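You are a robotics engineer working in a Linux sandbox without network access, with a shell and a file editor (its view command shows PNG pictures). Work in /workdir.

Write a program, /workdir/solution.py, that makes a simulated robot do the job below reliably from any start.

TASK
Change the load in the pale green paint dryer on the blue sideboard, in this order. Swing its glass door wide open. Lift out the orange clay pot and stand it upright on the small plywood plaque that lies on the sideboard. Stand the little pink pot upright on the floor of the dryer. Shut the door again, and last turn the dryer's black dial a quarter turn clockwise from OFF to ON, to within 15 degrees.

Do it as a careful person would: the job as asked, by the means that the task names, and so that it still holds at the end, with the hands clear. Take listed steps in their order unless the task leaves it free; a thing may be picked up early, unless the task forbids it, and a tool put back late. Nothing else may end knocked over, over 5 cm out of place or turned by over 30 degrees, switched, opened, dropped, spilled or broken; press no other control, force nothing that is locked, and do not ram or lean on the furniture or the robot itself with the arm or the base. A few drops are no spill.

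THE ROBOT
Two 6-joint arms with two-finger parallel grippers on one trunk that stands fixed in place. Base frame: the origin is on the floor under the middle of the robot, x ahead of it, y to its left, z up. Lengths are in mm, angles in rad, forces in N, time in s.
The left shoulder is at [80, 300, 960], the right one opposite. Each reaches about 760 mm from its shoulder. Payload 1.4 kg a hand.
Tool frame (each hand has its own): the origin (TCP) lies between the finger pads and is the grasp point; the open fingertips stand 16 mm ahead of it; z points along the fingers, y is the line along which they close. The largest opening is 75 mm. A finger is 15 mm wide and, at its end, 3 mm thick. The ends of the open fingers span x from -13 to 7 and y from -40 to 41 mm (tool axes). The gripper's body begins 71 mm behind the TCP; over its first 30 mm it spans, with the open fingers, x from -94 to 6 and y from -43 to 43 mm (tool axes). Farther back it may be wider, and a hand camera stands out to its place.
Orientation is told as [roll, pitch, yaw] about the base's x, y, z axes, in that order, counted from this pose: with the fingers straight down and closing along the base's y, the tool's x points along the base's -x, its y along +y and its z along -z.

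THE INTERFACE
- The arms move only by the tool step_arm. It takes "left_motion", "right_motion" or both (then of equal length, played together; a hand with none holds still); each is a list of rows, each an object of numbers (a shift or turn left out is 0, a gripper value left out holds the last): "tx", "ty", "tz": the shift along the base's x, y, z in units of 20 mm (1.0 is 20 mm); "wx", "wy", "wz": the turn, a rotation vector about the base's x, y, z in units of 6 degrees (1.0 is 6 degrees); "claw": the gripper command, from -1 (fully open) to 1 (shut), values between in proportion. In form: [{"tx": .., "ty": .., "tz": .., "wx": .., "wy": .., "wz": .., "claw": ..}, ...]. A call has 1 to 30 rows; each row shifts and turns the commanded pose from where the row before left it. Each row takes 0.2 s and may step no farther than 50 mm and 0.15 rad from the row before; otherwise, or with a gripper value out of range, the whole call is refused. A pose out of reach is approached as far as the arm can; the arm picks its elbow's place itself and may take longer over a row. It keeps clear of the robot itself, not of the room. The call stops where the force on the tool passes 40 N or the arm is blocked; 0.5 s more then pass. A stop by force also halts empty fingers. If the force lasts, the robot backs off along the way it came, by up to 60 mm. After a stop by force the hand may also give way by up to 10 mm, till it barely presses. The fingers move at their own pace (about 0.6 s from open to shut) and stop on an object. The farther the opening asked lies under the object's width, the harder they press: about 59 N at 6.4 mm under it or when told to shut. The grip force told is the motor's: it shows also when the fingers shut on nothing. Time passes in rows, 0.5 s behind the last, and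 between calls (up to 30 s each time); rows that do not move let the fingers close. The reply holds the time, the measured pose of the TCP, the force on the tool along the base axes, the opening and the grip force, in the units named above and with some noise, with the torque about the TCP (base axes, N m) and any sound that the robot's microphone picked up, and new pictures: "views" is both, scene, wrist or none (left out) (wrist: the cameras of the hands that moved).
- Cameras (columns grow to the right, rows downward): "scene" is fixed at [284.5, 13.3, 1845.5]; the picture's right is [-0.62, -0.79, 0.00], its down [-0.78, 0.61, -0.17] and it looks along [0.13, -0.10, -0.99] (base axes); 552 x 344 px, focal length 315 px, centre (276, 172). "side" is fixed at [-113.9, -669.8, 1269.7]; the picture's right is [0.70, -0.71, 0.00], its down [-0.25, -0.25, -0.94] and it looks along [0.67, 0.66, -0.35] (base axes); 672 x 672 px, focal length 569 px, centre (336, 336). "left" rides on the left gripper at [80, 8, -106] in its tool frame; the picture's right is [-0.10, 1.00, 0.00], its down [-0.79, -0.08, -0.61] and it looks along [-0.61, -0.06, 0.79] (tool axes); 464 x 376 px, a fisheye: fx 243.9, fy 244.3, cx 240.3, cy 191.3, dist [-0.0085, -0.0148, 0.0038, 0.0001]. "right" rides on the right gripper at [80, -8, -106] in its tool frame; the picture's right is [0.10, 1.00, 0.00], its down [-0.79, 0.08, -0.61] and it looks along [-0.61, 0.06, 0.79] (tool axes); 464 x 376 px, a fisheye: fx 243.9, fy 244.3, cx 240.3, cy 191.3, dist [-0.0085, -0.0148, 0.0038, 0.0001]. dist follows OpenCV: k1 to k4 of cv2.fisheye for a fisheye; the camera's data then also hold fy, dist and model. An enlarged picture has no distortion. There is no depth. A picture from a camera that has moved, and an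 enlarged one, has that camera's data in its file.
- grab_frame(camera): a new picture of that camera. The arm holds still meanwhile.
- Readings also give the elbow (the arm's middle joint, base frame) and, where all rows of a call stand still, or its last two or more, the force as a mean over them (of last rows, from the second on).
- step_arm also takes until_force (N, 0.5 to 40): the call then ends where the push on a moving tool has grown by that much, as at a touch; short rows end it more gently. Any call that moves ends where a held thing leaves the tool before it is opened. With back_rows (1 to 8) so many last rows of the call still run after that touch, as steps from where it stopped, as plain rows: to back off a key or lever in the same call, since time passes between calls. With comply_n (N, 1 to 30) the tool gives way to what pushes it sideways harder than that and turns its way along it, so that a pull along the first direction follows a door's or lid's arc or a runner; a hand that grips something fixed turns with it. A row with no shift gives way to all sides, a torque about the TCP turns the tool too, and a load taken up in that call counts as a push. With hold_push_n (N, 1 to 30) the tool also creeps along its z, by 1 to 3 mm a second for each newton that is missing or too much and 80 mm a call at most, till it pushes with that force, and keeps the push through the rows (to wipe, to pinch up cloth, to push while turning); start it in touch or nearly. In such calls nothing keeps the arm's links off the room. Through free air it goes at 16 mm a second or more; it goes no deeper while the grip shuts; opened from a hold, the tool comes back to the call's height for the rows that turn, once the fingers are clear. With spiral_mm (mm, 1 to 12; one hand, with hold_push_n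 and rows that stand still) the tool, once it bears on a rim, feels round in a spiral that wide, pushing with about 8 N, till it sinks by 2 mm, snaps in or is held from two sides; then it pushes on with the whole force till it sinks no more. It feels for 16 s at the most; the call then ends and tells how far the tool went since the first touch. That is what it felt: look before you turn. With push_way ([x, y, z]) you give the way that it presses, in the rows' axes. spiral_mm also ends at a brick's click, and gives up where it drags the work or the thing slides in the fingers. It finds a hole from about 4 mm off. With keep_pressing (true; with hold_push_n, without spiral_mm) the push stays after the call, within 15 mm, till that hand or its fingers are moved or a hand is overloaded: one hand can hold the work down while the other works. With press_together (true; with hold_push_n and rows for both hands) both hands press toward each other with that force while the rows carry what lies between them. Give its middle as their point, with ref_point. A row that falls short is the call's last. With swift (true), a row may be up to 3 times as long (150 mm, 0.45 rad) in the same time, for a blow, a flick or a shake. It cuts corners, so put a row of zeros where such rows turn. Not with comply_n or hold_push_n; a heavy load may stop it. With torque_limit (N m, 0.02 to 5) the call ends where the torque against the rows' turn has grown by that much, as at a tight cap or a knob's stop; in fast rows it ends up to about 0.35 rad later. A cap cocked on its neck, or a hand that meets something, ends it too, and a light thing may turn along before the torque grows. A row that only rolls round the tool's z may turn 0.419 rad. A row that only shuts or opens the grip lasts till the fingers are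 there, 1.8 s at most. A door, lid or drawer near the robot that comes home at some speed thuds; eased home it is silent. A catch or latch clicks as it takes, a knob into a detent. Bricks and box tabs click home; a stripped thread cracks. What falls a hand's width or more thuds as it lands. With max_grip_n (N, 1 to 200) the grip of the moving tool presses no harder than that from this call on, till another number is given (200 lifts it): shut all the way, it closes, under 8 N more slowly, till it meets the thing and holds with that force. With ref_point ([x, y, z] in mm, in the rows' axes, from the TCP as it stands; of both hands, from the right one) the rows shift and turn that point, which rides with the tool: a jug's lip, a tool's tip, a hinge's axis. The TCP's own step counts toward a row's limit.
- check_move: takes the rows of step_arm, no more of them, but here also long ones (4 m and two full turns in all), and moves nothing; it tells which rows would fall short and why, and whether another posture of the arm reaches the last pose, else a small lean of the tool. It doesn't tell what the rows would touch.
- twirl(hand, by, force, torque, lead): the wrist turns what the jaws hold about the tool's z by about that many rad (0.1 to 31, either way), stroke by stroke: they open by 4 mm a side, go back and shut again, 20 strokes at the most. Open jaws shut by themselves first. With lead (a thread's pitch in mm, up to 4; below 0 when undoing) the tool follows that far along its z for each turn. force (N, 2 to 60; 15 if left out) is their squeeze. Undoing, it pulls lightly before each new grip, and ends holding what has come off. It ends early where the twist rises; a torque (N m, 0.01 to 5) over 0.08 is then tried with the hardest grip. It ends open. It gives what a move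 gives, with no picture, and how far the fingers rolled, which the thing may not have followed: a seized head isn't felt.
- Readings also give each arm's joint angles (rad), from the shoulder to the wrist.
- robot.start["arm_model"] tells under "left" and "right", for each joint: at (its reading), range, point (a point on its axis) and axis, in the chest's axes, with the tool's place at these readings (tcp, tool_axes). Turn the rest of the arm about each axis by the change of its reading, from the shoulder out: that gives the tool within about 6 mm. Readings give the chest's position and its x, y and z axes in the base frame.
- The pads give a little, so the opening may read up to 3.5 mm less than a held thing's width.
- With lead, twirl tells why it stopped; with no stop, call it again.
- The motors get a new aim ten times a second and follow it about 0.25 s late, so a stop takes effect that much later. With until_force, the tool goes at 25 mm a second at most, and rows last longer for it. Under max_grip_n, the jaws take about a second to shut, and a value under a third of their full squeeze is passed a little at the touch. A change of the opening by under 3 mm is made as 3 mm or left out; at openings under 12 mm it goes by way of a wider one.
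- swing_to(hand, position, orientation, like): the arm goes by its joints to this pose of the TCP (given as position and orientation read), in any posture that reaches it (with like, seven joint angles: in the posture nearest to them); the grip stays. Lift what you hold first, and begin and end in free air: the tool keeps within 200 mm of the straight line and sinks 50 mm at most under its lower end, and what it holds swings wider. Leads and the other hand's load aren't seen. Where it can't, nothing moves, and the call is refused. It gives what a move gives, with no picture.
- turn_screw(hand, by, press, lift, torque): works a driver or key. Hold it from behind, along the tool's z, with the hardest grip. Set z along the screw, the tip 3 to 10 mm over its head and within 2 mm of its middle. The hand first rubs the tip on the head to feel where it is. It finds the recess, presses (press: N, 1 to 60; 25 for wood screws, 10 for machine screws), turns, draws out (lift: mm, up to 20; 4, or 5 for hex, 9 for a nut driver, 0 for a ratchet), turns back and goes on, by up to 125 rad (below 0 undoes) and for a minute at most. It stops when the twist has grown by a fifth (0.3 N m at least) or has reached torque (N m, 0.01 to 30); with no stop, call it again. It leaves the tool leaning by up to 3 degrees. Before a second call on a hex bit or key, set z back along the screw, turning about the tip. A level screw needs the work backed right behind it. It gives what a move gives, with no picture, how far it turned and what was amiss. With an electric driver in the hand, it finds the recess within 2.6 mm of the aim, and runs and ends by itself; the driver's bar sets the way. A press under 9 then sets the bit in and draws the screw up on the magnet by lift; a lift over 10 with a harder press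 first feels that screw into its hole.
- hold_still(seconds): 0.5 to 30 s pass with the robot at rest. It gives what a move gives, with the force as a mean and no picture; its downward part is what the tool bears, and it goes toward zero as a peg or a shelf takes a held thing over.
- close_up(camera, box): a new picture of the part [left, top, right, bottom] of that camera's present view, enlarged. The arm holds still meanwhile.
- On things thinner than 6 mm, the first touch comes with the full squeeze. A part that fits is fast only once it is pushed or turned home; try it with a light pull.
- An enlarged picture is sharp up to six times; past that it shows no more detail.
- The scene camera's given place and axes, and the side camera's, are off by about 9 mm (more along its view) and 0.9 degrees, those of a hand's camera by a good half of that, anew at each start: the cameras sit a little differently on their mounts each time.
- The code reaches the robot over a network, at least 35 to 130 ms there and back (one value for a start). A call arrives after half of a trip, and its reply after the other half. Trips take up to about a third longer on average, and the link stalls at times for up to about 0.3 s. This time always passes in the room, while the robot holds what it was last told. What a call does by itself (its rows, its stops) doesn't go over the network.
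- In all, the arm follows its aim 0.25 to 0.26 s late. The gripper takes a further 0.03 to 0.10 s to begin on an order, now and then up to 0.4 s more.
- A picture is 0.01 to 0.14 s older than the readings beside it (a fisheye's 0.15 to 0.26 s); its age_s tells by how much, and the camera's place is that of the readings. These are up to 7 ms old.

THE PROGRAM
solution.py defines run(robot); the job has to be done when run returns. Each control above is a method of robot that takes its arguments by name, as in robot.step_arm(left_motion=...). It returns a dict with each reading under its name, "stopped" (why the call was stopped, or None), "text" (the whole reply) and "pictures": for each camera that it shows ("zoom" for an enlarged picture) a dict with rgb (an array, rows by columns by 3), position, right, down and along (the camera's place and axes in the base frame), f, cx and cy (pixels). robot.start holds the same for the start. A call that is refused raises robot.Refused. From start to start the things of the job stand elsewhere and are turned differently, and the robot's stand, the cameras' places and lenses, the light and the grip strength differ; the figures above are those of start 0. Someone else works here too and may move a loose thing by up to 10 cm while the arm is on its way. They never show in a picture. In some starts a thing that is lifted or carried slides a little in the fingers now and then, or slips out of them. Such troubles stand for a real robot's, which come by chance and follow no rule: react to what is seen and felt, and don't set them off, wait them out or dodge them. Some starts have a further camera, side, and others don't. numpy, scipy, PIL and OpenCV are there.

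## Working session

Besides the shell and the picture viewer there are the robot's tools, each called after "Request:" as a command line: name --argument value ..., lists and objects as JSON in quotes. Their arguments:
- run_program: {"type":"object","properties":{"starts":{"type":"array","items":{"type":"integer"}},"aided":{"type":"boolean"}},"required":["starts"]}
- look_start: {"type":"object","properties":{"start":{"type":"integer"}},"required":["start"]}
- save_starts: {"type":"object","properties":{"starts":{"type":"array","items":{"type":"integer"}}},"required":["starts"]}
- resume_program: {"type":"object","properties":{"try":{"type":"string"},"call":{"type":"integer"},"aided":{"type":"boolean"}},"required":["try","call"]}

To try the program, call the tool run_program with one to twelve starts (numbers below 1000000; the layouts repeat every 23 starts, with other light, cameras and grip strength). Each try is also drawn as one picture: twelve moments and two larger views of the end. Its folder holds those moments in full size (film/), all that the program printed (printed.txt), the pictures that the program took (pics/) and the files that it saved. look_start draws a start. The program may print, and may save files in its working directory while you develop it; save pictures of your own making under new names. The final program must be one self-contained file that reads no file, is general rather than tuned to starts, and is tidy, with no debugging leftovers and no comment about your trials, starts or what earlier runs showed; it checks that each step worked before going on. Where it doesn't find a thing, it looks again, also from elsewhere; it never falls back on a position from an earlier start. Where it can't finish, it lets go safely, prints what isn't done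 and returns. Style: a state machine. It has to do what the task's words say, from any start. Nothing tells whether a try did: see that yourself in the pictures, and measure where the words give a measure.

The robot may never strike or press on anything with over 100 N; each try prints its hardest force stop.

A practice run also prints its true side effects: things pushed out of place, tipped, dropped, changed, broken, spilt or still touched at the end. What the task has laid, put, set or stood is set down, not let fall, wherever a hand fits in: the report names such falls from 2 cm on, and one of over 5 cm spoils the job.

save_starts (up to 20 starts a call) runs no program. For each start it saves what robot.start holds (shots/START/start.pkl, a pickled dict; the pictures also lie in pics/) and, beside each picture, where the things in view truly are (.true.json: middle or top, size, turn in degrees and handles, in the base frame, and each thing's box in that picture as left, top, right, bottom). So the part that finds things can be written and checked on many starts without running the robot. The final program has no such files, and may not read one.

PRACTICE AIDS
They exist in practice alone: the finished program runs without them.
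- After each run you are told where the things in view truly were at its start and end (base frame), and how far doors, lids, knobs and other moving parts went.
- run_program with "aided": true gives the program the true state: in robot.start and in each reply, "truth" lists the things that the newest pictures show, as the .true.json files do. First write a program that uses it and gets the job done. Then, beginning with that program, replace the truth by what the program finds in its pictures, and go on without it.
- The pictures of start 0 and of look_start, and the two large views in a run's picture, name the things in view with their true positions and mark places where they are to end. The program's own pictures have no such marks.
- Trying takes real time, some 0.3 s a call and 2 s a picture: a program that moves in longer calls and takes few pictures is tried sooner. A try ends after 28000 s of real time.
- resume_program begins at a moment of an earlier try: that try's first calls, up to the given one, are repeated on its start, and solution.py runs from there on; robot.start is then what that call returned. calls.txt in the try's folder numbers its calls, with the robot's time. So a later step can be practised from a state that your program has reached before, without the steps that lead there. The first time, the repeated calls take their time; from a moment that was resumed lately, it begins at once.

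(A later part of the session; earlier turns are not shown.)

Request:
run_program --starts '[0,1,2,3,4,5]' --aided true

```text
start 0: the program ran to its end; ended at 247 s after 109 calls; force stops 0; side effects: none; picture: runs/011_start0/film.png
truly, at the start (base frame, mm): dryer door middle [632.0, 4.0, 906.0], turned to 0.0 degrees (shut 0.0, open 110.0); spare clay pot middle [690.0, 0.0, 848.0], turned 90.0 degrees; spare plaque middle [584.0, -412.0, 803.0], turned -54.0 degrees; painted mini pot middle [608.0, -244.0, 820.0], turned 17.0 degrees; dryer dial middle [631.0, -130.0, 880.0], turned to 0.0 degrees (shut 0.0, open 90.0)
truly, at the end (base frame, mm): dryer door middle [632.0, 4.0, 906.0], turned to 0.0 degrees (shut 0.0, open 110.0); spare clay pot middle [586.0, -412.0, 834.0], turned 72.0 degrees; spare plaque middle [584.0, -412.0, 803.0], turned -54.0 degrees; painted mini pot middle [685.0, -10.0, 840.0], turned 19.0 degrees; paint dryer top [710.0, 5.0, 820.0], turned 90.0 degrees; dryer dial middle [631.0, -130.0, 880.0], turned to 89.9 degrees (shut 0.0, open 90.0)
truly, parts that move: dryer door turns from 0 (shut) to 110 (open) degrees: 0 at the start, 0 to 104 on the way, 0 at the end; dryer dial turns from 0 (shut) to 90 (open) degrees: 0 at the start, 0 to 90 on the way, 89.9 at the end; lamp start key slides from 0 (shut) to 3 (open) mm: -0 at the start, -0 to -0 on the way, -0 at the end; lamp tray slides from 0 (shut) to 115 (open) mm: 0 at the start, 0 to 0 on the way, 0 at the end; dryer fan turns from 0 (shut) to 360 (open) degrees: 0 at the start, 0 to 36736.6 on the way, 36736.6 at the end; left sideboard door turns from 0 (shut) to 108 (open) degrees: 0 at the start, 0 to 0 on the way, 0 at the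 end; top sideboard drawer slides from 0 (shut) to 348 (open) mm: 0 at the start, 0 to 0 on the way, 0 at the end; kitchen scale tare button slides from 0 (shut) to 2 (open) mm: -0 at the start, -0 to -0 on the way, -0 at the end
[24 59s] take right orange pot [49.5  0.  19.7] 155/y2/p27/h28/r0/a4
[54 119s]    sight orange pot 20 [ -61.6 -411.     9.4] true [ -54. -412.    6.] err [-7.6  1.   3.4]
[54 119s] take right pink pot [ -29.7 -242.9    0.8] 233/y6/p32/h25/r0/a4
The job is done.
calls 110 time 246.4

start 1: the program ran to its end; ended at 298 s after 139 calls; force stops 0; side effects: none; picture: runs/011_start1/film.png
truly, at the start (base frame, mm): dryer door middle [582.0, 104.0, 906.0], turned to 0.0 degrees (shut 0.0, open 110.0); spare clay pot middle [640.0, 100.0, 848.0], turned 90.0 degrees; spare plaque middle [549.0, -364.0, 803.0], turned 60.0 degrees; painted mini pot middle [583.0, -175.0, 820.0], turned -158.0 degrees; paint dryer top [660.0, 105.0, 820.0], turned 90.0 degrees; dryer dial middle [581.0, -30.0, 880.0], turned to 0.0 degrees (shut 0.0, open 90.0)
truly, at the end (base frame, mm): dryer door middle [582.0, 103.0, 906.0], turned to 0.0 degrees (shut 0.0, open 110.0); spare clay pot middle [547.0, -366.0, 834.0], turned 32.0 degrees; spare plaque middle [549.0, -364.0, 803.0], turned 61.0 degrees; painted mini pot middle [635.0, 105.0, 840.0], turned -120.0 degrees; paint dryer top [660.0, 105.0, 820.0], turned 90.0 degrees; dryer dial middle [581.0, -30.0, 880.0], turned to 89.8 degrees (shut 0.0, open 90.0); lamp start key middle [680.0, -380.0, 902.0], slid to -0.0 (shut 0.0, open 3.0); lamp tray middle [677.0, -330.0, 821.0], slid to 0.0 (shut 0.0, open 115.0)
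truly, parts that move: dryer door turns from 0 (shut) to 110 (open) degrees: 0 at the start, 0 to 104.8 on the way, 0 at the end; dryer dial turns from 0 (shut) to 90 (open) degrees: 0 at the start, 0 to 90 on the way, 89.8 at the end; lamp start key slides from 0 (shut) to 3 (open) mm: -0 at the start, -0 to -0 on the way, -0 at the end; lamp tray slides from 0 (shut) to 115 (open) mm: 0 at the start, 0 to 0 on the way, 0 at the end; dryer fan turns from 0 (shut) to 360 (open) degrees: 0 at the start, 0 to 35146.9 on the way, 35146.9 at the end; left sideboard door turns from 0 (shut) to 108 (open) degrees: 0 at the start, 0 to 0 on the way, 0 at the end; top sideboard drawer slides from 0 (shut) to 348 (open) mm: 0 at the start, 0 to 0 on the way, 0 at the end; kitchen scale tare button slides from 0 (shut) to 2 (open) mm: -0 at the start, -0 to -0 on the way, -0 at the end
[25 58s] take left orange pot [50.2 -0.1 20. ] 157/y-1/p27/h28/r0/a4
[44 88s] take right orange pot [-52.1 -18.8   0.7] 14/y27/p37/h29/r0/a4
[67 138s] take right pink pot [  -3.8 -273.3    0.3] 68/y14/p37/h25/r0/a4
[88 179s] take left pink pot [-54.3 -20.7  -0.4] 224/y-25/p27/h31/r0/a4
The job is done.
calls 140 time 297.5

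start 2: the program ran to its end; ended at 303 s after 144 calls; force stops 0; side effects: none; picture: runs/011_start2/film.png
truly, at the start (base frame, mm): dryer door middle [632.0, 104.0, 906.0], turned to 0.0 degrees (shut 0.0, open 110.0); spare clay pot middle [690.0, 100.0, 848.0], turned 90.0 degrees; spare plaque middle [592.0, -402.0, 803.0], turned 117.0 degrees; painted mini pot middle [715.0, -142.0, 820.0], turned -127.0 degrees; paint dryer top [710.0, 105.0, 820.0], turned 90.0 degrees; dryer dial middle [631.0, -30.0, 880.0], turned to 0.0 degrees (shut 0.0, open 90.0); lamp tray middle [727.0, -330.0, 821.0], slid to 0.0 (shut 0.0, open 115.0); lamp start key middle [730.0, -380.0, 902.0], slid to -0.0 (shut 0.0, open 3.0); UV resin lamp middle [760.0, -330.0, 850.0], turned -90.0 degrees; kitchen scale tare button middle [584.0, -675.0, 819.0], slid to -0.0 (shut 0.0, open 2.0); top sideboard drawer middle [698.0, -450.0, 628.0], slid to 0.0 (shut 0.0, open 348.0); kitchen scale middle [670.0, -620.0, 809.0], turned -90.0 degrees
truly, at the end (base frame, mm): dryer door middle [632.0, 104.0, 906.0], turned to 0.0 degrees (shut 0.0, open 110.0); spare clay pot middle [595.0, -404.0, 834.0], turned 24.0 degrees; spare plaque middle [592.0, -402.0, 803.0], turned 117.0 degrees; painted mini pot middle [686.0, 106.0, 840.0], turned -106.0 degrees; paint dryer top [710.0, 105.0, 820.0], turned 90.0 degrees; dryer dial middle [631.0, -30.0, 880.0], turned to 90.0 degrees (shut 0.0, open 90.0)
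truly, parts that move: dryer door turns from 0 (shut) to 110 (open) degrees: 0 at the start, 0 to 104.6 on the way, 0 at the end; dryer dial turns from 0 (shut) to 90 (open) degrees: 0 at the start, 0 to 90 on the way, 90 at the end; lamp tray slides from 0 (shut) to 115 (open) mm: 0 at the start, 0 to 0 on the way, 0 at the end; lamp start key slides from 0 (shut) to 3 (open) mm: -0 at the start, -0 to -0 on the way, -0 at the end; kitchen scale tare button slides from 0 (shut) to 2 (open) mm: -0 at the start, -0 to -0 on the way, -0 at the end; top sideboard drawer slides from 0 (shut) to 348 (open) mm: 0 at the start, 0 to 0 on the way, 0 at the end; dryer fan turns from 0 (shut) to 360 (open) degrees: 0 at the start, 0 to 34757.1 on the way, 34757.1 at the end; left sideboard door turns from 0 (shut) to 108 (open) degrees: 0 at the start, 0 to 0 on the way, 0 at the end
[24 57s] take left orange pot [50.7 -0.1 19.7] 151/y-0/p27/h28/r0/a4
[45 88s] take right orange pot [-54.2 -19.8   0.7] 14/y30/p37/h29/r0/a4
[68 138s] take right pink pot [  79.1 -241.9   -0.5] 86/y31/p37/h25/r0/a4
[93 183s] take left pink pot [-53.  -19.7  -0.2] 206/y-24/p27/h31/r0/a4
The job is done.
calls 145 time 302.7

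start 3: the program ran to its end; ended at 239 s after 100 calls; force stops 0; side effects: none; picture: runs/011_start3/film.png
truly, at the start (base frame, mm): dryer door middle [632.0, 4.0, 906.0], turned to 0.0 degrees (shut 0.0, open 110.0); spare clay pot middle [690.0, 0.0, 848.0], turned 90.0 degrees; spare plaque middle [584.0, -489.0, 803.0], turned 13.0 degrees; painted mini pot middle [628.0, -282.0, 820.0], turned 143.0 degrees; dryer dial middle [631.0, -130.0, 880.0], turned to 0.0 degrees (shut 0.0, open 90.0)
truly, at the end (base frame, mm): dryer door middle [631.0, 3.0, 906.0], turned to 0.0 degrees (shut 0.0, open 110.0); spare clay pot middle [581.0, -492.0, 834.0], turned 63.0 degrees; spare plaque middle [584.0, -489.0, 803.0], turned 13.0 degrees; painted mini pot middle [685.0, 6.0, 840.0], turned 142.0 degrees; paint dryer top [709.0, 5.0, 820.0], turned 90.0 degrees; dryer dial middle [631.0, -131.0, 880.0], turned to 90.0 degrees (shut 0.0, open 90.0)
truly, parts that move: dryer door turns from 0 (shut) to 110 (open) degrees: 0 at the start, 0 to 106 on the way, 0 at the end; dryer dial turns from 0 (shut) to 90 (open) degrees: 0 at the start, 0 to 90 on the way, 90 at the end; lamp start key slides from 0 (shut) to 3 (open) mm: -0 at the start, -0 to -0 on the way, -0 at the end; lamp tray slides from 0 (shut) to 115 (open) mm: 0 at the start, 0 to 0 on the way, 0 at the end; dryer fan turns from 0 (shut) to 360 (open) degrees: 0 at the start, 0 to 37096.5 on the way, 37096.5 at the end; left sideboard door turns from 0 (shut) to 108 (open) degrees: 0 at the start, 0 to 0 on the way, 0 at the end; top sideboard drawer slides from 0 (shut) to 348 (open) mm: 0 at the start, 0 to 0 on the way, 0 at the end; kitchen scale tare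 button slides from 0 (shut) to 2 (open) mm: -0 at the start, -0 to -0 on the way, -0 at the end
[25 61s] take right orange pot [51.2 -0.6 19.3] 157/y7/p27/h28/r0/a4
[41 99s]    sight pink pot 20 [ -25.5 -284.8   -3.1] true [ -12. -282.    0.] err [-13.5  -2.8  -3.1]
[43 104s]    sight pink pot 20 [  -4.7 -278.3    1.8] true [ -12. -282.    0.] err [7.3 3.7 1.8]
[51 118s] take right pink pot [  -4.7 -278.3    1.8] 218/y2/p27/h31/r0/a4
The job is done.
calls 101 time 239.3

start 4: the program ran to its end; ended at 238 s after 106 calls; force stops 0; side effects: none; picture: runs/011_start4/film.png
truly, at the start (base frame, mm): dryer door middle [632.0, 4.0, 906.0], turned to 0.0 degrees (shut 0.0, open 110.0); spare clay pot middle [690.0, 0.0, 848.0], turned 90.0 degrees; spare plaque middle [617.0, -436.0, 803.0], turned 60.0 degrees; painted mini pot middle [617.0, -229.0, 820.0], turned 70.0 degrees; paint dryer top [710.0, 5.0, 820.0], turned 90.0 degrees; dryer dial middle [631.0, -130.0, 880.0], turned to 0.0 degrees (shut 0.0, open 90.0)
truly, at the end (base frame, mm): dryer door middle [632.0, 4.0, 906.0], turned to 0.0 degrees (shut 0.0, open 110.0); spare clay pot middle [621.0, -440.0, 834.0], turned 68.0 degrees; spare plaque middle [617.0, -436.0, 803.0], turned 60.0 degrees; painted mini pot middle [685.0, 3.0, 840.0], turned 64.0 degrees; paint dryer top [710.0, 5.0, 820.0], turned 90.0 degrees; dryer dial middle [631.0, -130.0, 880.0], turned to 90.0 degrees (shut 0.0, open 90.0)
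truly, parts that move: dryer door turns from 0 (shut) to 110 (open) degrees: 0 at the start, 0 to 105.4 on the way, 0 at the end; dryer dial turns from 0 (shut) to 90 (open) degrees: 0 at the start, 0 to 90 on the way, 90 at the end; lamp start key slides from 0 (shut) to 3 (open) mm: -0 at the start, -0 to -0 on the way, -0 at the end; lamp tray slides from 0 (shut) to 115 (open) mm: 0 at the start, 0 to 0 on the way, 0 at the end; dryer fan turns from 0 (shut) to 360 (open) degrees: 0 at the start, 0 to 35266.9 on the way, 35266.9 at the end; left sideboard door turns from 0 (shut) to 108 (open) degrees: 0 at the start, 0 to 0 on the way, 0 at the end; top sideboard drawer slides from 0 (shut) to 348 (open) mm: 0 at the start, 0 to 0 on the way, 0 at the end; kitchen scale tare button slides from 0 (shut) to 2 (open) mm: -0 at the start, -0 to -0 on the way, -0 at the end
[24 59s] take right orange pot [51.8 -0.1 19.2] 156/y1/p27/h28/r0/a4
[54 118s]    sight orange pot 20 [ -26.1 -438.7    9.3] true [ -19. -440.    6.] err [-7.1  1.3  3.3]
[54 118s] take right pink pot [ -17.6 -225.4    1.5] 224/y13/p32/h25/r0/a4
The job is done.
calls 107 time 238.2

start 5: the program ran to its end; ended at 323 s after 155 calls; force stops 0; side effects: none; picture: runs/011_start5/film.png
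truly, at the start (base frame, mm): dryer door middle [632.0, 54.0, 906.0], turned to 0.0 degrees (shut 0.0, open 110.0); spare clay pot middle [690.0, 50.0, 848.0], turned 90.0 degrees; spare plaque middle [608.0, -329.0, 803.0], turned 101.0 degrees; painted mini pot middle [731.0, -181.0, 820.0], turned -154.0 degrees; paint dryer top [710.0, 55.0, 820.0], turned 90.0 degrees; dryer dial middle [631.0, -80.0, 880.0], turned to 0.0 degrees (shut 0.0, open 90.0)
truly, at the end (base frame, mm): dryer door middle [632.0, 54.0, 906.0], turned to 0.0 degrees (shut 0.0, open 110.0); spare clay pot middle [607.0, -332.0, 834.0], turned 37.0 degrees; spare plaque middle [608.0, -329.0, 803.0], turned 101.0 degrees; painted mini pot middle [693.0, 58.0, 840.0], turned -126.0 degrees; paint dryer top [710.0, 55.0, 820.0], turned 90.0 degrees; dryer dial middle [631.0, -80.0, 880.0], turned to 90.0 degrees (shut 0.0, open 90.0)
truly, parts that move: dryer door turns from 0 (shut) to 110 (open) degrees: 0 at the start, 0 to 105 on the way, 0 at the end; dryer dial turns from 0 (shut) to 90 (open) degrees: 0 at the start, 0 to 90 on the way, 90 at the end; lamp start key slides from 0 (shut) to 3 (open) mm: -0 at the start, -0 to -0 on the way, -0 at the end; lamp tray slides from 0 (shut) to 115 (open) mm: 0 at the start, 0 to 0 on the way, 0 at the end; dryer fan turns from 0 (shut) to 360 (open) degrees: 0 at the start, 0 to 35716.8 on the way, 35716.8 at the end; left sideboard door turns from 0 (shut) to 108 (open) degrees: 0 at the start, 0 to 0 on the way, 0 at the end; top sideboard drawer slides from 0 (shut) to 348 (open) mm: 0 at the start, 0 to 0 on the way, 0 at the end; kitchen scale tare button slides from 0 (shut) to 2 (open) mm: -0 at the start, -0 to -0 on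 the way, -0 at the end
[24 59s] take left orange pot [51.9 -0.4 19.3] 154/y-4/p27/h28/r0/a4
[44 90s] take right orange pot [-55.2 -17.9   0.1] 15/y27/p37/h29/r0/a4
[71 142s]    sight plaque 130 [ -15.6 -392.6    5.9] true [ -31.4 -381.9    6. ] err [ 15.8 -10.6  -0.1]
[71 142s] take right orange pot [ -31.9 -381.4    5.5] 18/y-3/p37/h29/r0/a4
[83 161s] take right pink pot [  88.2 -232.9    0.4] 278/y28/p37/h25/r0/a4
[105 203s] take left pink pot [-54.5 -16.6  -0.5] 236/y-27/p32/h25/r0/a4
The job is done.
calls 156 time 323.0
```

Request:
run_program --starts '[6,7,8,9,10,12,13,14,15,16,17,18]' --aided true

```text
start 6: the program ran to its end; ended at 303 s after 137 calls; force stops 0; side effects: none; picture: runs/012_start6/film.png
truly, at the start (base frame, mm): dryer door middle [632.0, 54.0, 906.0], turned to 0.0 degrees (shut 0.0, open 110.0); spare clay pot middle [690.0, 50.0, 848.0], turned 90.0 degrees; spare plaque middle [617.0, -381.0, 803.0], turned -38.0 degrees; painted mini pot middle [675.0, -198.0, 820.0], turned 9.0 degrees; paint dryer top [710.0, 55.0, 820.0], turned 90.0 degrees; dryer dial middle [631.0, -80.0, 880.0], turned to 0.0 degrees (shut 0.0, open 90.0)
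truly, at the end (base frame, mm): dryer door middle [631.0, 53.0, 906.0], turned to 0.0 degrees (shut 0.0, open 110.0); spare clay pot middle [617.0, -380.0, 834.0], turned 19.0 degrees; spare plaque middle [617.0, -381.0, 803.0], turned -38.0 degrees; painted mini pot middle [688.0, 54.0, 840.0], turned 55.0 degrees; paint dryer top [709.0, 55.0, 820.0], turned 90.0 degrees; dryer dial middle [631.0, -81.0, 880.0], turned to 90.0 degrees (shut 0.0, open 90.0)
truly, parts that move: dryer door turns from 0 (shut) to 110 (open) degrees: 0 at the start, 0 to 105.1 on the way, 0 at the end; dryer dial turns from 0 (shut) to 90 (open) degrees: 0 at the start, 0 to 90 on the way, 90 at the end; lamp start key slides from 0 (shut) to 3 (open) mm: -0 at the start, -0 to -0 on the way, -0 at the end; lamp tray slides from 0 (shut) to 115 (open) mm: 0 at the start, 0 to 0 on the way, 0 at the end; dryer fan turns from 0 (shut) to 360 (open) degrees: 0 at the start, -0.1 to 35236.9 on the way, 35236.9 at the end; left sideboard door turns from 0 (shut) to 108 (open) degrees: 0 at the start, 0 to 0 on the way, 0 at the end; top sideboard drawer slides from 0 (shut) to 348 (open) mm: 0 at the start, 0 to 0 on the way, 0 at the end; dial turns from 0 (shut) to 355 (open) degrees: 0 at the start, 0 to 0 on the way, 0 at the end
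[25 60s] take left orange pot [48.9 -0.  20.2] 161/y2/p27/h28/r0/a4
[43 90s] take right orange pot [-57.2 -18.8   0.7] 13/y32/p37/h29/r0/a4
[66 141s] take right pink pot [  35.5 -248.3   -0. ] 72/y9/p37/h25/r0/a4
[86 180s] take left pink pot [-51.7 -20.3   0. ] 229/y-27/p32/h25/r0/a4
The job is done.
calls 138 time 302.7

start 7: the program ran to its end; ended at 339 s after 160 calls; force stops 0; side effects: none; picture: runs/012_start7/film.png
truly, at the start (base frame, mm): dryer door middle [632.0, 54.0, 906.0], turned to 0.0 degrees (shut 0.0, open 110.0); spare clay pot middle [690.0, 50.0, 848.0], turned 90.0 degrees; spare plaque middle [574.0, -340.0, 803.0], turned 102.0 degrees; painted mini pot middle [572.0, -230.0, 820.0], turned 29.0 degrees; paint dryer top [710.0, 55.0, 820.0], turned 90.0 degrees; dryer dial middle [631.0, -80.0, 880.0], turned to 0.0 degrees (shut 0.0, open 90.0)
truly, at the end (base frame, mm): dryer door middle [632.0, 53.0, 906.0], turned to 0.0 degrees (shut 0.0, open 110.0); spare clay pot middle [581.0, -344.0, 834.0], turned 14.0 degrees; spare plaque middle [574.0, -340.0, 803.0], turned 102.0 degrees; painted mini pot middle [695.0, 55.0, 840.0], turned 77.0 degrees; paint dryer top [710.0, 55.0, 820.0], turned 90.0 degrees; dryer dial middle [632.0, -80.0, 880.0], turned to 89.8 degrees (shut 0.0, open 90.0)
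truly, parts that move: dryer door turns from 0 (shut) to 110 (open) degrees: 0 at the start, 0 to 104.9 on the way, 0 at the end; dryer dial turns from 0 (shut) to 90 (open) degrees: 0 at the start, 0 to 90 on the way, 89.8 at the end; lamp start key slides from 0 (shut) to 3 (open) mm: -0 at the start, -0 to -0 on the way, -0 at the end; lamp tray slides from 0 (shut) to 115 (open) mm: 0 at the start, 0 to 0 on the way, 0 at the end; dryer fan turns from 0 (shut) to 360 (open) degrees: 0 at the start, -0.1 to 35236.9 on the way, 35236.9 at the end; left sideboard door turns from 0 (shut) to 108 (open) degrees: 0 at the start, 0 to 0 on the way, 0 at the end; top sideboard drawer slides from 0 (shut) to 348 (open) mm: 0 at the start, 0 to 0 on the way, 0 at the end; kitchen scale tare button slides from 0 (shut) to 2 (open) mm: -0 at the start, -0 to -0 on the way, -0 at the end
[26 60s] take left orange pot [48.6  0.2 19.8] 146/y2/p27/h28/r0/a4
[51 97s] take right orange pot [-56.2 -18.4   0.2] 14/y33/p37/h29/r0/a4
[76 150s] take right pink pot [ -67.7 -279.    -0.4] 77/y8/p37/h25/r0/a4
[98 193s] take left pink pot [-51.7 -18.7   0. ] 229/y-28/p32/h25/r0/a4
Trouble: the pink pot cannot be set down as it is held
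[115 231s] take left pink pot [ 0.2 -8.4 23.7] 207/y-13/p32/h25/r0/a4
The job is done.
calls 161 time 338.5

start 8: the program ran to its end; ended at 328 s after 146 calls; force stops 0; side effects: none; picture: runs/012_start8/film.png
truly, at the start (base frame, mm): dryer door middle [632.0, 54.0, 906.0], turned to 0.0 degrees (shut 0.0, open 110.0); spare clay pot middle [690.0, 50.0, 848.0], turned 90.0 degrees; spare plaque middle [573.0, -440.0, 803.0], turned 9.0 degrees; painted mini pot middle [677.0, -195.0, 820.0], turned 173.0 degrees; dryer dial middle [631.0, -80.0, 880.0], turned to 0.0 degrees (shut 0.0, open 90.0)
truly, at the end (base frame, mm): dryer door middle [632.0, 54.0, 906.0], turned to 0.0 degrees (shut 0.0, open 110.0); spare clay pot middle [570.0, -441.0, 834.0], turned 19.0 degrees; spare plaque middle [573.0, -440.0, 803.0], turned 9.0 degrees; painted mini pot middle [692.0, 55.0, 840.0], turned -133.0 degrees; paint dryer top [710.0, 55.0, 820.0], turned 90.0 degrees; dryer dial middle [631.0, -80.0, 880.0], turned to 90.0 degrees (shut 0.0, open 90.0)
truly, parts that move: dryer door turns from 0 (shut) to 110 (open) degrees: 0 at the start, 0 to 105.7 on the way, 0 at the end; dryer dial turns from 0 (shut) to 90 (open) degrees: 0 at the start, 0 to 90 on the way, 90 at the end; lamp start key slides from 0 (shut) to 3 (open) mm: -0 at the start, -0 to -0 on the way, -0 at the end; lamp tray slides from 0 (shut) to 115 (open) mm: 0 at the start, 0 to 0 on the way, 0 at the end; dryer fan turns from 0 (shut) to 360 (open) degrees: 0 at the start, 0 to 36286.6 on the way, 36286.6 at the end; left sideboard door turns from 0 (shut) to 108 (open) degrees: 0 at the start, 0 to 0 on the way, 0 at the end; top sideboard drawer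 slides from 0 (shut) to 348 (open) mm: 0 at the start, 0 to 0 on the way, 0 at the end; kitchen scale tare button slides from 0 (shut) to 2 (open) mm: -0 at the start, -0 to -0 on the way, -0 at the end
[24 59s] take left orange pot [48.9  0.2 20.5] 156/y1/p27/h28/r0/a4
[41 88s] take right orange pot [-55.8 -19.5   0.7] 12/y31/p37/h29/r0/a4
[65 141s] take right pink pot [  42.5 -245.4   -0.2] 77/y9/p37/h25/r0/a4
[86 182s] take left pink pot [-54.4 -20.4  -0.4] 221/y-29/p27/h31/r0/a4
Trouble: the pink pot cannot be set down as it is held
[102 217s] take left pink pot [-52.7 -20.3   8.9] 195/y-28/p32/h25/r0/a4
The job is done.
calls 147 time 328.3

start 9: the program ran to its end; ended at 97 s after 37 calls; force stops 0; side effects: none; picture: runs/012_start9/film.png
truly, at the start (base frame, mm): dryer door middle [582.0, 104.0, 906.0], turned to 0.0 degrees (shut 0.0, open 110.0); spare clay pot middle [640.0, 100.0, 848.0], turned 90.0 degrees; spare plaque middle [526.0, -357.0, 803.0], turned -160.0 degrees; painted mini pot middle [523.0, -161.0, 820.0], turned 79.0 degrees; dryer dial middle [581.0, -30.0, 880.0], turned to 0.0 degrees (shut 0.0, open 90.0)
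truly, at the end (base frame, mm): dryer door middle [480.0, 238.0, 906.0], turned to 103.5 degrees (shut 0.0, open 110.0); spare clay pot middle [661.0, 49.0, 848.0], turned 90.0 degrees; spare plaque middle [526.0, -357.0, 803.0], turned -160.0 degrees; painted mini pot middle [523.0, -161.0, 820.0], turned 79.0 degrees; paint dryer top [660.0, 105.0, 820.0], turned 90.0 degrees; dryer dial middle [581.0, -30.0, 880.0], turned to 0.0 degrees (shut 0.0, open 90.0); lamp start key middle [680.0, -380.0, 902.0], slid to -0.0 (shut 0.0, open 3.0); lamp tray middle [677.0, -330.0, 821.0], slid to 0.0 (shut 0.0, open 115.0)
truly, parts that move: dryer door turns from 0 (shut) to 110 (open) degrees: 0 at the start, 0 to 103.5 on the way, 103.5 at the end; dryer dial turns from 0 (shut) to 90 (open) degrees: 0 at the start, 0 to 0 on the way, 0 at the end; lamp start key slides from 0 (shut) to 3 (open) mm: -0 at the start, -0 to -0 on the way, -0 at the end; lamp tray slides from 0 (shut) to 115 (open) mm: 0 at the start, 0 to 0 on the way, 0 at the end; dryer fan turns from 0 (shut) to 360 (open) degrees: 0 at the start, 0 to 0 on the way, 0 at the end
[24 57s] take right orange pot [48.1  0.1 20.3] 177/y5/p27/h28/r0/a4
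Trouble: the orange pot cannot be reached
Trouble: the orange pot cannot be reached
Trouble: the orange pot cannot be reached
Trouble: the orange pot cannot be reached
Trouble: the orange pot cannot be reached
Trouble: the orange pot cannot be reached
Trouble: the orange pot cannot be reached
Trouble: the orange pot cannot be reached
Trouble: the orange pot cannot be reached
Not done: stand the orange pot on the plaque, stand the pink pot in the dryer, shut the door, turn the dial
calls 38 time 97.0

start 10: the program ran to its end; ended at 307 s after 145 calls; force stops 0; side effects: none; picture: runs/012_start10/film.png
truly, at the start (base frame, mm): dryer door middle [632.0, 54.0, 906.0], turned to 0.0 degrees (shut 0.0, open 110.0); spare clay pot middle [690.0, 50.0, 848.0], turned 90.0 degrees; spare plaque middle [604.0, -323.0, 803.0], turned 76.0 degrees; painted mini pot middle [573.0, -229.0, 820.0], turned -92.0 degrees; paint dryer top [710.0, 55.0, 820.0], turned 90.0 degrees; dryer dial middle [631.0, -80.0, 880.0], turned to 0.0 degrees (shut 0.0, open 90.0)
truly, at the end (base frame, mm): dryer door middle [632.0, 53.0, 906.0], turned to 0.0 degrees (shut 0.0, open 110.0); spare clay pot middle [603.0, -326.0, 834.0], turned 25.0 degrees; spare plaque middle [604.0, -323.0, 803.0], turned 76.0 degrees; painted mini pot middle [693.0, 55.0, 840.0], turned -50.0 degrees; paint dryer top [710.0, 55.0, 820.0], turned 90.0 degrees; dryer dial middle [631.0, -80.0, 880.0], turned to 89.9 degrees (shut 0.0, open 90.0)
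truly, parts that move: dryer door turns from 0 (shut) to 110 (open) degrees: 0 at the start, 0 to 105.4 on the way, 0 at the end; dryer dial turns from 0 (shut) to 90 (open) degrees: 0 at the start, 0 to 90 on the way, 89.9 at the end; lamp start key slides from 0 (shut) to 3 (open) mm: -0 at the start, -0 to -0 on the way, -0 at the end; lamp tray slides from 0 (shut) to 115 (open) mm: 0 at the start, 0 to 0 on the way, 0 at the end; dryer fan turns from 0 (shut) to 360 (open) degrees: 0 at the start, 0 to 34997 on the way, 34997 at the end; left sideboard door turns from 0 (shut) to 108 (open) degrees: 0 at the start, 0 to 0 on the way, 0 at the end; top sideboard drawer slides from 0 (shut) to 348 (open) mm: 0 at the start, 0 to 0 on the way, 0 at the end
[26 60s] take left orange pot [47.9  0.  20.4] 150/y2/p27/h28/r0/a4
[48 94s] take right orange pot [-56.5 -21.3   0.6] 14/y32/p37/h29/r0/a4
[69 140s] take right pink pot [ -66.4 -278.3   -0.7] 82/y8/p37/h25/r0/a4
[91 184s] take left pink pot [-53.4 -17.2  -0.3] 233/y-27/p32/h25/r0/a4
The job is done.
calls 146 time 307.0

start 12: the program ran to its end; ended at 275 s after 134 calls; force stops 0; side effects: none; picture: runs/012_start12/film.png
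truly, at the start (base frame, mm): dryer door middle [582.0, 54.0, 906.0], turned to 0.0 degrees (shut 0.0, open 110.0); spare clay pot middle [640.0, 50.0, 848.0], turned 90.0 degrees; spare plaque middle [562.0, -375.0, 803.0], turned -23.0 degrees; painted mini pot middle [526.0, -148.0, 820.0], turned -34.0 degrees; paint dryer top [660.0, 55.0, 820.0], turned 90.0 degrees; dryer dial middle [581.0, -80.0, 880.0], turned to 0.0 degrees (shut 0.0, open 90.0); paint dryer middle [675.0, 24.0, 902.0], turned -90.0 degrees
truly, at the end (base frame, mm): dryer door middle [480.0, 190.0, 906.0], turned to 104.7 degrees (shut 0.0, open 110.0); spare clay pot middle [561.0, -374.0, 834.0], turned 81.0 degrees; spare plaque middle [562.0, -375.0, 803.0], turned -23.0 degrees; painted mini pot middle [526.0, -148.0, 820.0], turned -34.0 degrees; paint dryer top [660.0, 55.0, 820.0], turned 90.0 degrees; dryer dial middle [581.0, -80.0, 880.0], turned to 0.0 degrees (shut 0.0, open 90.0); lamp start key middle [680.0, -430.0, 902.0], slid to -0.0 (shut 0.0, open 3.0)
truly, parts that move: dryer door turns from 0 (shut) to 110 (open) degrees: 0 at the start, 0 to 104.7 on the way, 104.7 at the end; dryer dial turns from 0 (shut) to 90 (open) degrees: 0 at the start, 0 to 0 on the way, 0 at the end; lamp start key slides from 0 (shut) to 3 (open) mm: -0 at the start, -0 to -0 on the way, -0 at the end; lamp tray slides from 0 (shut) to 115 (open) mm: 0 at the start, 0 to 0 on the way, 0 at the end; dryer fan turns from 0 (shut) to 360 (open) degrees: 0 at the start, 0 to 0 on the way, 0 at the end; left sideboard door turns from 0 (shut) to 108 (open) degrees: 0 at the start, 0 to 0 on the way, 0 at the end; top sideboard drawer slides from 0 (shut) to 348 (open) mm: 0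 at the start, 0 to 0 on the way, 0 at the end; kitchen scale tare button slides from 0 (shut) to 2 (open) mm: -0 at the start, -0 to -0 on the way, -0 at the end
[24 57s] take right orange pot [47.8  0.3 20.8] 142/y1/p27/h28/r0/a4
[51 113s] take left pink pot [ -70.2 -203.3   -1.4] 222/y-44/p27/h31/r0/a4
Trouble: the pink pot is not where it stood
[60 135s] take left pink pot [ -64.  -198.9    0.4] 223/y-32/p27/h31/r0/a4
Trouble: the pink pot is not where it stood
[68 149s] take left pink pot [ -64.4 -198.1    1. ] 223/y-32/p27/h31/r0/a4
[73 158s]    sight pink pot 130 [ -78.  -185.5   -1.1] true [ -64. -198.    0.] err [-14.   12.5  -1.1]
[73 158s] take left pink pot [ -78.  -185.5   -1.1] 221/y-44/p27/h31/r0/a4
[75 163s] take left pink pot [ -63.6 -198.7    1.2] 222/y-32/p27/h31/r0/a4
Trouble: the pink pot is not where it stood
[82 175s] take left pink pot [ -64.4 -198.4    0.7] 221/y-32/p27/h31/r0/a4
Trouble: the pink pot is not where it stood
[90 189s] take left pink pot [ -65.  -197.5    0.9] 221/y-32/p27/h31/r0/a4
Trouble: the pink pot is not where it stood
[98 203s] take left pink pot [ -64.1 -198.1    0.4] 222/y-32/p27/h31/r0/a4
Trouble: the pink pot is not where it stood
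[106 218s] take left pink pot [ -64.2 -198.     0.6] 221/y-32/p27/h31/r0/a4
Trouble: the pink pot is not where it stood
[114 232s] take left pink pot [ -64.1 -198.2    0.3] 221/y-32/p27/h31/r0/a4
[119 242s]    sight pink pot 20 [ -77.  -186.9   -1.1] true [ -64. -198.    0.] err [-13.   11.1  -1.1]
[119 242s] take left pink pot [ -77.  -186.9   -1.1] 220/y-38/p27/h31/r0/a4
[121 247s] take left pink pot [ -63.7 -198.4    1.2] 221/y-32/p27/h31/r0/a4
Trouble: the pink pot is not where it stood
[128 258s] take left pink pot [ -64.2 -198.5    0.4] 221/y-32/p27/h31/r0/a4
Trouble: the pink pot is not where it stood
Not done: stand the pink pot in the dryer, shut the door, turn the dial
calls 135 time 275.0

start 13: the program ran to its end; ended at 319 s after 143 calls; force stops 0; side effects: none; picture: runs/012_start13/film.png
truly, at the start (base frame, mm): dryer door middle [632.0, 54.0, 906.0], turned to 0.0 degrees (shut 0.0, open 110.0); spare clay pot middle [690.0, 50.0, 848.0], turned 90.0 degrees; spare plaque middle [596.0, -474.0, 803.0], turned -34.0 degrees; painted mini pot middle [633.0, -193.0, 820.0], turned -122.0 degrees; paint dryer top [710.0, 55.0, 820.0], turned 90.0 degrees; dryer dial middle [631.0, -80.0, 880.0], turned to 0.0 degrees (shut 0.0, open 90.0)
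truly, at the end (base frame, mm): dryer door middle [632.0, 54.0, 906.0], turned to 0.0 degrees (shut 0.0, open 110.0); spare clay pot middle [598.0, -475.0, 834.0], turned 16.0 degrees; spare plaque middle [596.0, -474.0, 803.0], turned -34.0 degrees; painted mini pot middle [688.0, 52.0, 840.0], turned -96.0 degrees; paint dryer top [710.0, 55.0, 820.0], turned 90.0 degrees; dryer dial middle [631.0, -80.0, 880.0], turned to 90.0 degrees (shut 0.0, open 90.0)
truly, parts that move: dryer door turns from 0 (shut) to 110 (open) degrees: 0 at the start, 0 to 104.2 on the way, 0 at the end; dryer dial turns from 0 (shut) to 90 (open) degrees: 0 at the start, 0 to 90 on the way, 90 at the end; lamp start key slides from 0 (shut) to 3 (open) mm: -0 at the start, -0 to -0 on the way, -0 at the end; lamp tray slides from 0 (shut) to 115 (open) mm: 0 at the start, 0 to 0 on the way, 0 at the end; dryer fan turns from 0 (shut) to 360 (open) degrees: 0 at the start, 0 to 35896.7 on the way, 35896.7 at the end; left sideboard door turns from 0 (shut) to 108 (open) degrees: 0 at the start, 0 to 0 on the way, 0 at the end; top sideboard drawer slides from 0 (shut) to 348 (open) mm: 0 at the start, 0 to 0 on the way, 0 at the end; kitchen scale tare button slides from 0 (shut) to 2 (open) mm: -0 at the start, -0 to -0 on the way, -0 at the end
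[25 60s] take left orange pot [48.3  0.2 20.5] 153/y2/p27/h28/r0/a4
[43 90s] take right orange pot [-55.1 -19.3   1.2] 11/y32/p37/h29/r0/a4
[70 148s] take right pink pot [  -5.  -241.7    0.7] 65/y22/p37/h25/r0/a4
[90 190s] take left pink pot [-54.1 -18.   -0.2] 229/y-28/p27/h31/r0/a4
The job is done.
calls 144 time 319.0

start 14: the program ran to its end; ended at 321 s after 144 calls; force stops 0; side effects: none; picture: runs/012_start14/film.png
truly, at the start (base frame, mm): dryer door middle [632.0, 54.0, 906.0], turned to 0.0 degrees (shut 0.0, open 110.0); spare clay pot middle [690.0, 50.0, 848.0], turned 90.0 degrees; spare plaque middle [577.0, -400.0, 803.0], turned -117.0 degrees; painted mini pot middle [573.0, -289.0, 820.0], turned 103.0 degrees; paint dryer top [710.0, 55.0, 820.0], turned 90.0 degrees; dryer dial middle [631.0, -80.0, 880.0], turned to 0.0 degrees (shut 0.0, open 90.0)
truly, at the end (base frame, mm): dryer door middle [632.0, 54.0, 906.0], turned to 0.0 degrees (shut 0.0, open 110.0); spare clay pot middle [578.0, -398.0, 834.0], turned 30.0 degrees; spare plaque middle [577.0, -400.0, 803.0], turned -117.0 degrees; painted mini pot middle [696.0, 55.0, 840.0], turned 154.0 degrees; paint dryer top [710.0, 55.0, 820.0], turned 90.0 degrees; dryer dial middle [631.0, -80.0, 880.0], turned to 89.8 degrees (shut 0.0, open 90.0)
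truly, parts that move: dryer door turns from 0 (shut) to 110 (open) degrees: 0 at the start, 0 to 103.9 on the way, 0 at the end; dryer dial turns from 0 (shut) to 90 (open) degrees: 0 at the start, 0 to 90 on the way, 89.8 at the end; lamp start key slides from 0 (shut) to 3 (open) mm: -0 at the start, -0 to -0 on the way, -0 at the end; lamp tray slides from 0 (shut) to 115 (open) mm: 0 at the start, 0 to 0 on the way, 0 at the end; dryer fan turns from 0 (shut) to 360 (open) degrees: 0 at the start, 0 to 35986.7 on the way, 35986.7 at the end; left sideboard door turns from 0 (shut) to 108 (open) degrees: 0 at the start, 0 to 0 on the way, 0 at the end; top sideboard drawer slides from 0 (shut) to 348 (open) mm: 0 at the start, 0 to 0 on the way, 0 at the end; kitchen scale tare button slides from 0 (shut) to 2 (open) mm: -0 at the start, -0 to -0 on the way, -0 at the end
[24 59s] take left orange pot [52.2 -0.3 19.3] 154/y-4/p27/h28/r0/a4
[43 91s] take right orange pot [-52.6 -19.7   0. ] 14/y27/p37/h29/r0/a4
[67 144s] take right pink pot [ -66.3 -338.2    0.1] 70/y1/p37/h25/r0/a4
[88 189s] take left pink pot [-52.5 -20.5  -0.2] 232/y-28/p32/h25/r0/a4
The job is done.
calls 145 time 320.8

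start 15: the program ran to its end; ended at 337 s after 175 calls; force stops 0; side effects: none; picture: runs/012_start15/film.png
truly, at the start (base frame, mm): dryer door middle [582.0, 104.0, 906.0], turned to 0.0 degrees (shut 0.0, open 110.0); spare clay pot middle [640.0, 100.0, 848.0], turned 90.0 degrees; spare plaque middle [557.0, -249.0, 803.0], turned 13.0 degrees; painted mini pot middle [512.0, -110.0, 820.0], turned 34.0 degrees; paint dryer top [660.0, 105.0, 820.0], turned 90.0 degrees; dryer dial middle [581.0, -30.0, 880.0], turned to 0.0 degrees (shut 0.0, open 90.0); lamp tray middle [677.0, -330.0, 821.0], slid to 0.0 (shut 0.0, open 115.0); lamp start key middle [680.0, -380.0, 902.0], slid to -0.0 (shut 0.0, open 3.0); UV resin lamp middle [710.0, -330.0, 850.0], turned -90.0 degrees; top sideboard drawer middle [648.0, -450.0, 628.0], slid to 0.0 (shut 0.0, open 348.0); kitchen scale middle [620.0, -620.0, 809.0], turned -90.0 degrees; kitchen scale tare button middle [534.0, -675.0, 819.0], slid to -0.0 (shut 0.0, open 2.0); paint dryer middle [675.0, 74.0, 902.0], turned -90.0 degrees
truly, at the end (base frame, mm): dryer door middle [583.0, 104.0, 906.0], turned to 0.0 degrees (shut 0.0, open 110.0); spare clay pot middle [562.0, -251.0, 834.0], turned 86.0 degrees; spare plaque middle [557.0, -249.0, 803.0], turned 13.0 degrees; painted mini pot middle [636.0, 100.0, 840.0], turned 50.0 degrees; paint dryer top [660.0, 105.0, 820.0], turned 90.0 degrees; dryer dial middle [581.0, -30.0, 880.0], turned to 89.8 degrees (shut 0.0, open 90.0); lamp start key middle [680.0, -380.0, 902.0], slid to -0.0 (shut 0.0, open 3.0); lamp tray middle [677.0, -330.0, 821.0], slid to 0.0 (shut 0.0, open 115.0); UV resin lamp middle [710.0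, -330.0, 850.0], turned -90.0 degrees
truly, parts that move: dryer door turns from 0 (shut) to 110 (open) degrees: 0 at the start, 0 to 105.4 on the way, 0 at the end; dryer dial turns from 0 (shut) to 90 (open) degrees: 0 at the start, 0 to 90 on the way, 89.8 at the end; lamp tray slides from 0 (shut) to 115 (open) mm: 0 at the start, 0 to 0 on the way, 0 at the end; lamp start key slides from 0 (shut) to 3 (open) mm: -0 at the start, -0 to -0 on the way, -0 at the end; top sideboard drawer slides from 0 (shut) to 348 (open) mm: 0 at the start, 0 to 0 on the way, 0 at the end; kitchen scale tare button slides from 0 (shut) to 2 (open) mm: -0 at the start, -0 to -0 on the way, -0 at the end; dryer fan turns from 0 (shut) to 360 (open) degrees: 0 at the start, 0 to 34817 on the way, 34817 at the end; left sideboard door turns from 0 (shut) to 108 (open) degrees: 0 at the start, 0 to 0 on the way, 0 at the end
[27 60s] take right orange pot [48.6  0.1 20.6] 188/y5/p27/h28/r0/a4
[52 110s] take left pink pot [ -77.6 -209.4   -0.3] 223/y-43/p27/h31/r0/a4
[65 137s]    sight orange pot 20 [ -24.3 -365.3    7.3] true [ -28. -351.    6.] err [  3.7 -14.3   1.3]
Trouble: the fingers missed the dial
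Trouble: the fingers missed the dial
Trouble: the fingers missed the dial
Trouble: the fingers missed the dial
Trouble: the fingers missed the dial
Trouble: the fingers missed the dial
Trouble: the fingers missed the dial
The job is done.
calls 176 time 336.9

start 16: the program ran to its end; ended at 282 s after 124 calls; force stops 0; side effects: none; picture: runs/012_start16/film.png
truly, at the start (base frame, mm): dryer door middle [632.0, 54.0, 906.0], turned to 0.0 degrees (shut 0.0, open 110.0); spare clay pot middle [690.0, 50.0, 848.0], turned 90.0 degrees; spare plaque middle [602.0, -412.0, 803.0], turned -19.0 degrees; painted mini pot middle [583.0, -117.0, 820.0], turned -103.0 degrees; paint dryer top [710.0, 55.0, 820.0], turned 90.0 degrees; dryer dial middle [631.0, -80.0, 880.0], turned to 0.0 degrees (shut 0.0, open 90.0)
truly, at the end (base frame, mm): dryer door middle [632.0, 54.0, 906.0], turned to 0.0 degrees (shut 0.0, open 110.0); spare clay pot middle [596.0, -414.0, 834.0], turned 15.0 degrees; spare plaque middle [602.0, -412.0, 803.0], turned -19.0 degrees; painted mini pot middle [684.0, 56.0, 840.0], turned -97.0 degrees; paint dryer top [710.0, 55.0, 820.0], turned 90.0 degrees; dryer dial middle [631.0, -80.0, 880.0], turned to 89.8 degrees (shut 0.0, open 90.0)
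truly, parts that move: dryer door turns from 0 (shut) to 110 (open) degrees: 0 at the start, 0 to 105.5 on the way, 0 at the end; dryer dial turns from 0 (shut) to 90 (open) degrees: 0 at the start, 0 to 90 on the way, 89.8 at the end; lamp start key slides from 0 (shut) to 3 (open) mm: -0 at the start, -0 to -0 on the way, -0 at the end; lamp tray slides from 0 (shut) to 115 (open) mm: 0 at the start, 0 to 0 on the way, 0 at the end; dryer fan turns from 0 (shut) to 360 (open) degrees: 0 at the start, 0 to 35986.7 on the way, 35986.7 at the end; left sideboard door turns from 0 (shut) to 108 (open) degrees: 0 at the start, 0 to 0 on the way, 0 at the end; top sideboard drawer slides from 0 (shut) to 348 (open) mm: 0 at the start, 0 to 0 on the way, 0 at the end; dial turns from 0 (shut) to 355 (open) degrees: 0 at the start, 0 to 0 on the way, 0 at the end
[24 59s] take left orange pot [48.5  0.  20.1] 152/y2/p27/h28/r0/a4
[42 89s] take right orange pot [-57.3 -19.8   0.7] 12/y33/p37/h29/r0/a4
[65 142s] take left pink pot [ -56.7 -166.7    0.4] 236/y-9/p32/h25/r0/a4
Trouble: the fingers missed the dial
The job is done.
calls 125 time 282.1

start 17: the program ran to its end; ended at 259 s after 114 calls; force stops 0; side effects: none; picture: runs/012_start17/film.png
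truly, at the start (base frame, mm): dryer door middle [632.0, 4.0, 906.0], turned to 0.0 degrees (shut 0.0, open 110.0); spare clay pot middle [690.0, 0.0, 848.0], turned 90.0 degrees; spare plaque middle [598.0, -441.0, 803.0], turned 41.0 degrees; painted mini pot middle [626.0, -272.0, 820.0], turned 17.0 degrees; dryer dial middle [631.0, -130.0, 880.0], turned to 0.0 degrees (shut 0.0, open 90.0)
truly, at the end (base frame, mm): dryer door middle [633.0, 4.0, 906.0], turned to 0.0 degrees (shut 0.0, open 110.0); spare clay pot middle [596.0, -444.0, 834.0], turned 68.0 degrees; spare plaque middle [598.0, -441.0, 803.0], turned 41.0 degrees; painted mini pot middle [690.0, -11.0, 840.0], turned 7.0 degrees; paint dryer top [710.0, 5.0, 820.0], turned 90.0 degrees; dryer dial middle [631.0, -130.0, 880.0], turned to 90.0 degrees (shut 0.0, open 90.0)
truly, parts that move: dryer door turns from 0 (shut) to 110 (open) degrees: 0 at the start, 0 to 102.8 on the way, 0 at the end; dryer dial turns from 0 (shut) to 90 (open) degrees: 0 at the start, 0 to 90 on the way, 90 at the end; lamp start key slides from 0 (shut) to 3 (open) mm: -0 at the start, -0 to -0 on the way, -0 at the end; lamp tray slides from 0 (shut) to 115 (open) mm: 0 at the start, 0 to 0 on the way, 0 at the end; dryer fan turns from 0 (shut) to 360 (open) degrees: 0 at the start, 0 to 37096.4 on the way, 37096.4 at the end; left sideboard door turns from 0 (shut) to 108 (open) degrees: 0 at the start, 0 to 0 on the way, 0 at the end; top sideboard drawer slides from 0 (shut) to 348 (open) mm: 0 at the start, 0 to 0 on the way, 0 at the end; kitchen scale tare button slides from 0 (shut) to 2 (open) mm: -0 at the start, -0 to -0 on the way, -0 at the end
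[24 59s] take right orange pot [50.1  0.2 19.9] 161/y7/p27/h28/r0/a4
[43 100s]    sight pink pot 20 [  -5.3 -271.2    1.3] true [ -14. -272.    0.] err [8.7 0.8 1.3]
[53 117s] take right pink pot [ -12.1 -272.3    0.8] 217/y3/p27/h31/r0/a4
Trouble: the pink pot cannot be set down as it is held
[69 147s] take right pink pot [ -71.6 -178.1    9.7] 219/y13/p27/h31/r0/a4
The job is done.
calls 115 time 258.8

start 18: the program ran to its end; ended at 368 s after 181 calls; force stops 0; side effects: none; picture: runs/012_start18/film.png
truly, at the start (base frame, mm): dryer door middle [632.0, 54.0, 906.0], turned to 0.0 degrees (shut 0.0, open 110.0); spare clay pot middle [690.0, 50.0, 848.0], turned 90.0 degrees; spare plaque middle [601.0, -326.0, 803.0], turned 167.0 degrees; painted mini pot middle [634.0, -231.0, 820.0], turned 123.0 degrees; dryer dial middle [631.0, -80.0, 880.0], turned to 0.0 degrees (shut 0.0, open 90.0)
truly, at the end (base frame, mm): dryer door middle [633.0, 54.0, 906.0], turned to 0.0 degrees (shut 0.0, open 110.0); spare clay pot middle [604.0, -327.0, 834.0], turned 37.0 degrees; spare plaque middle [601.0, -326.0, 803.0], turned 167.0 degrees; painted mini pot middle [686.0, 53.0, 840.0], turned -165.0 degrees; paint dryer top [710.0, 55.0, 820.0], turned 90.0 degrees; dryer dial middle [631.0, -80.0, 880.0], turned to 90.0 degrees (shut 0.0, open 90.0)
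truly, parts that move: dryer door turns from 0 (shut) to 110 (open) degrees: 0 at the start, 0 to 104.7 on the way, 0 at the end; dryer dial turns from 0 (shut) to 90 (open) degrees: 0 at the start, 0 to 90 on the way, 90 at the end; lamp start key slides from 0 (shut) to 3 (open) mm: -0 at the start, -0 to -0 on the way, -0 at the end; lamp tray slides from 0 (shut) to 115 (open) mm: 0 at the start, 0 to 0 on the way, 0 at the end; dryer fan turns from 0 (shut) to 360 (open) degrees: 0 at the start, 0 to 34637.1 on the way, 34637.1 at the end; left sideboard door turns from 0 (shut) to 108 (open) degrees: 0 at the start, 0 to 0 on the way, 0 at the end; top sideboard drawer slides from 0 (shut) to 348 (open) mm: 0 at the start, 0 to 0 on the way, 0 at the end
[25 57s] take left orange pot [48.9  0.4 20.3] 162/y2/p27/h28/r0/a4
[50 94s] take right orange pot [-53.9 -19.8   0.9] 12/y26/p37/h29/r0/a4
[74 143s] take right pink pot [  -5.1 -280.5   -0.1] 79/y-11/p37/h25/r0/a4
Trouble: the pink pot is not where it stood
[82 162s] take right pink pot [  -7.  -281.4   -0.2] 83/y-11/p37/h25/r0/a4
Trouble: the pink pot is not where it stood
[90 178s] take right pink pot [  -7.3 -281.8    0.1] 80/y-17/p37/h25/r0/a4
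[111 221s] take left pink pot [-55.1 -17.8  -0.6] 236/y-27/p27/h31/r0/a4
Trouble: the fingers missed the dial
Trouble: the fingers missed the dial
The job is done.
calls 182 time 368.4
```

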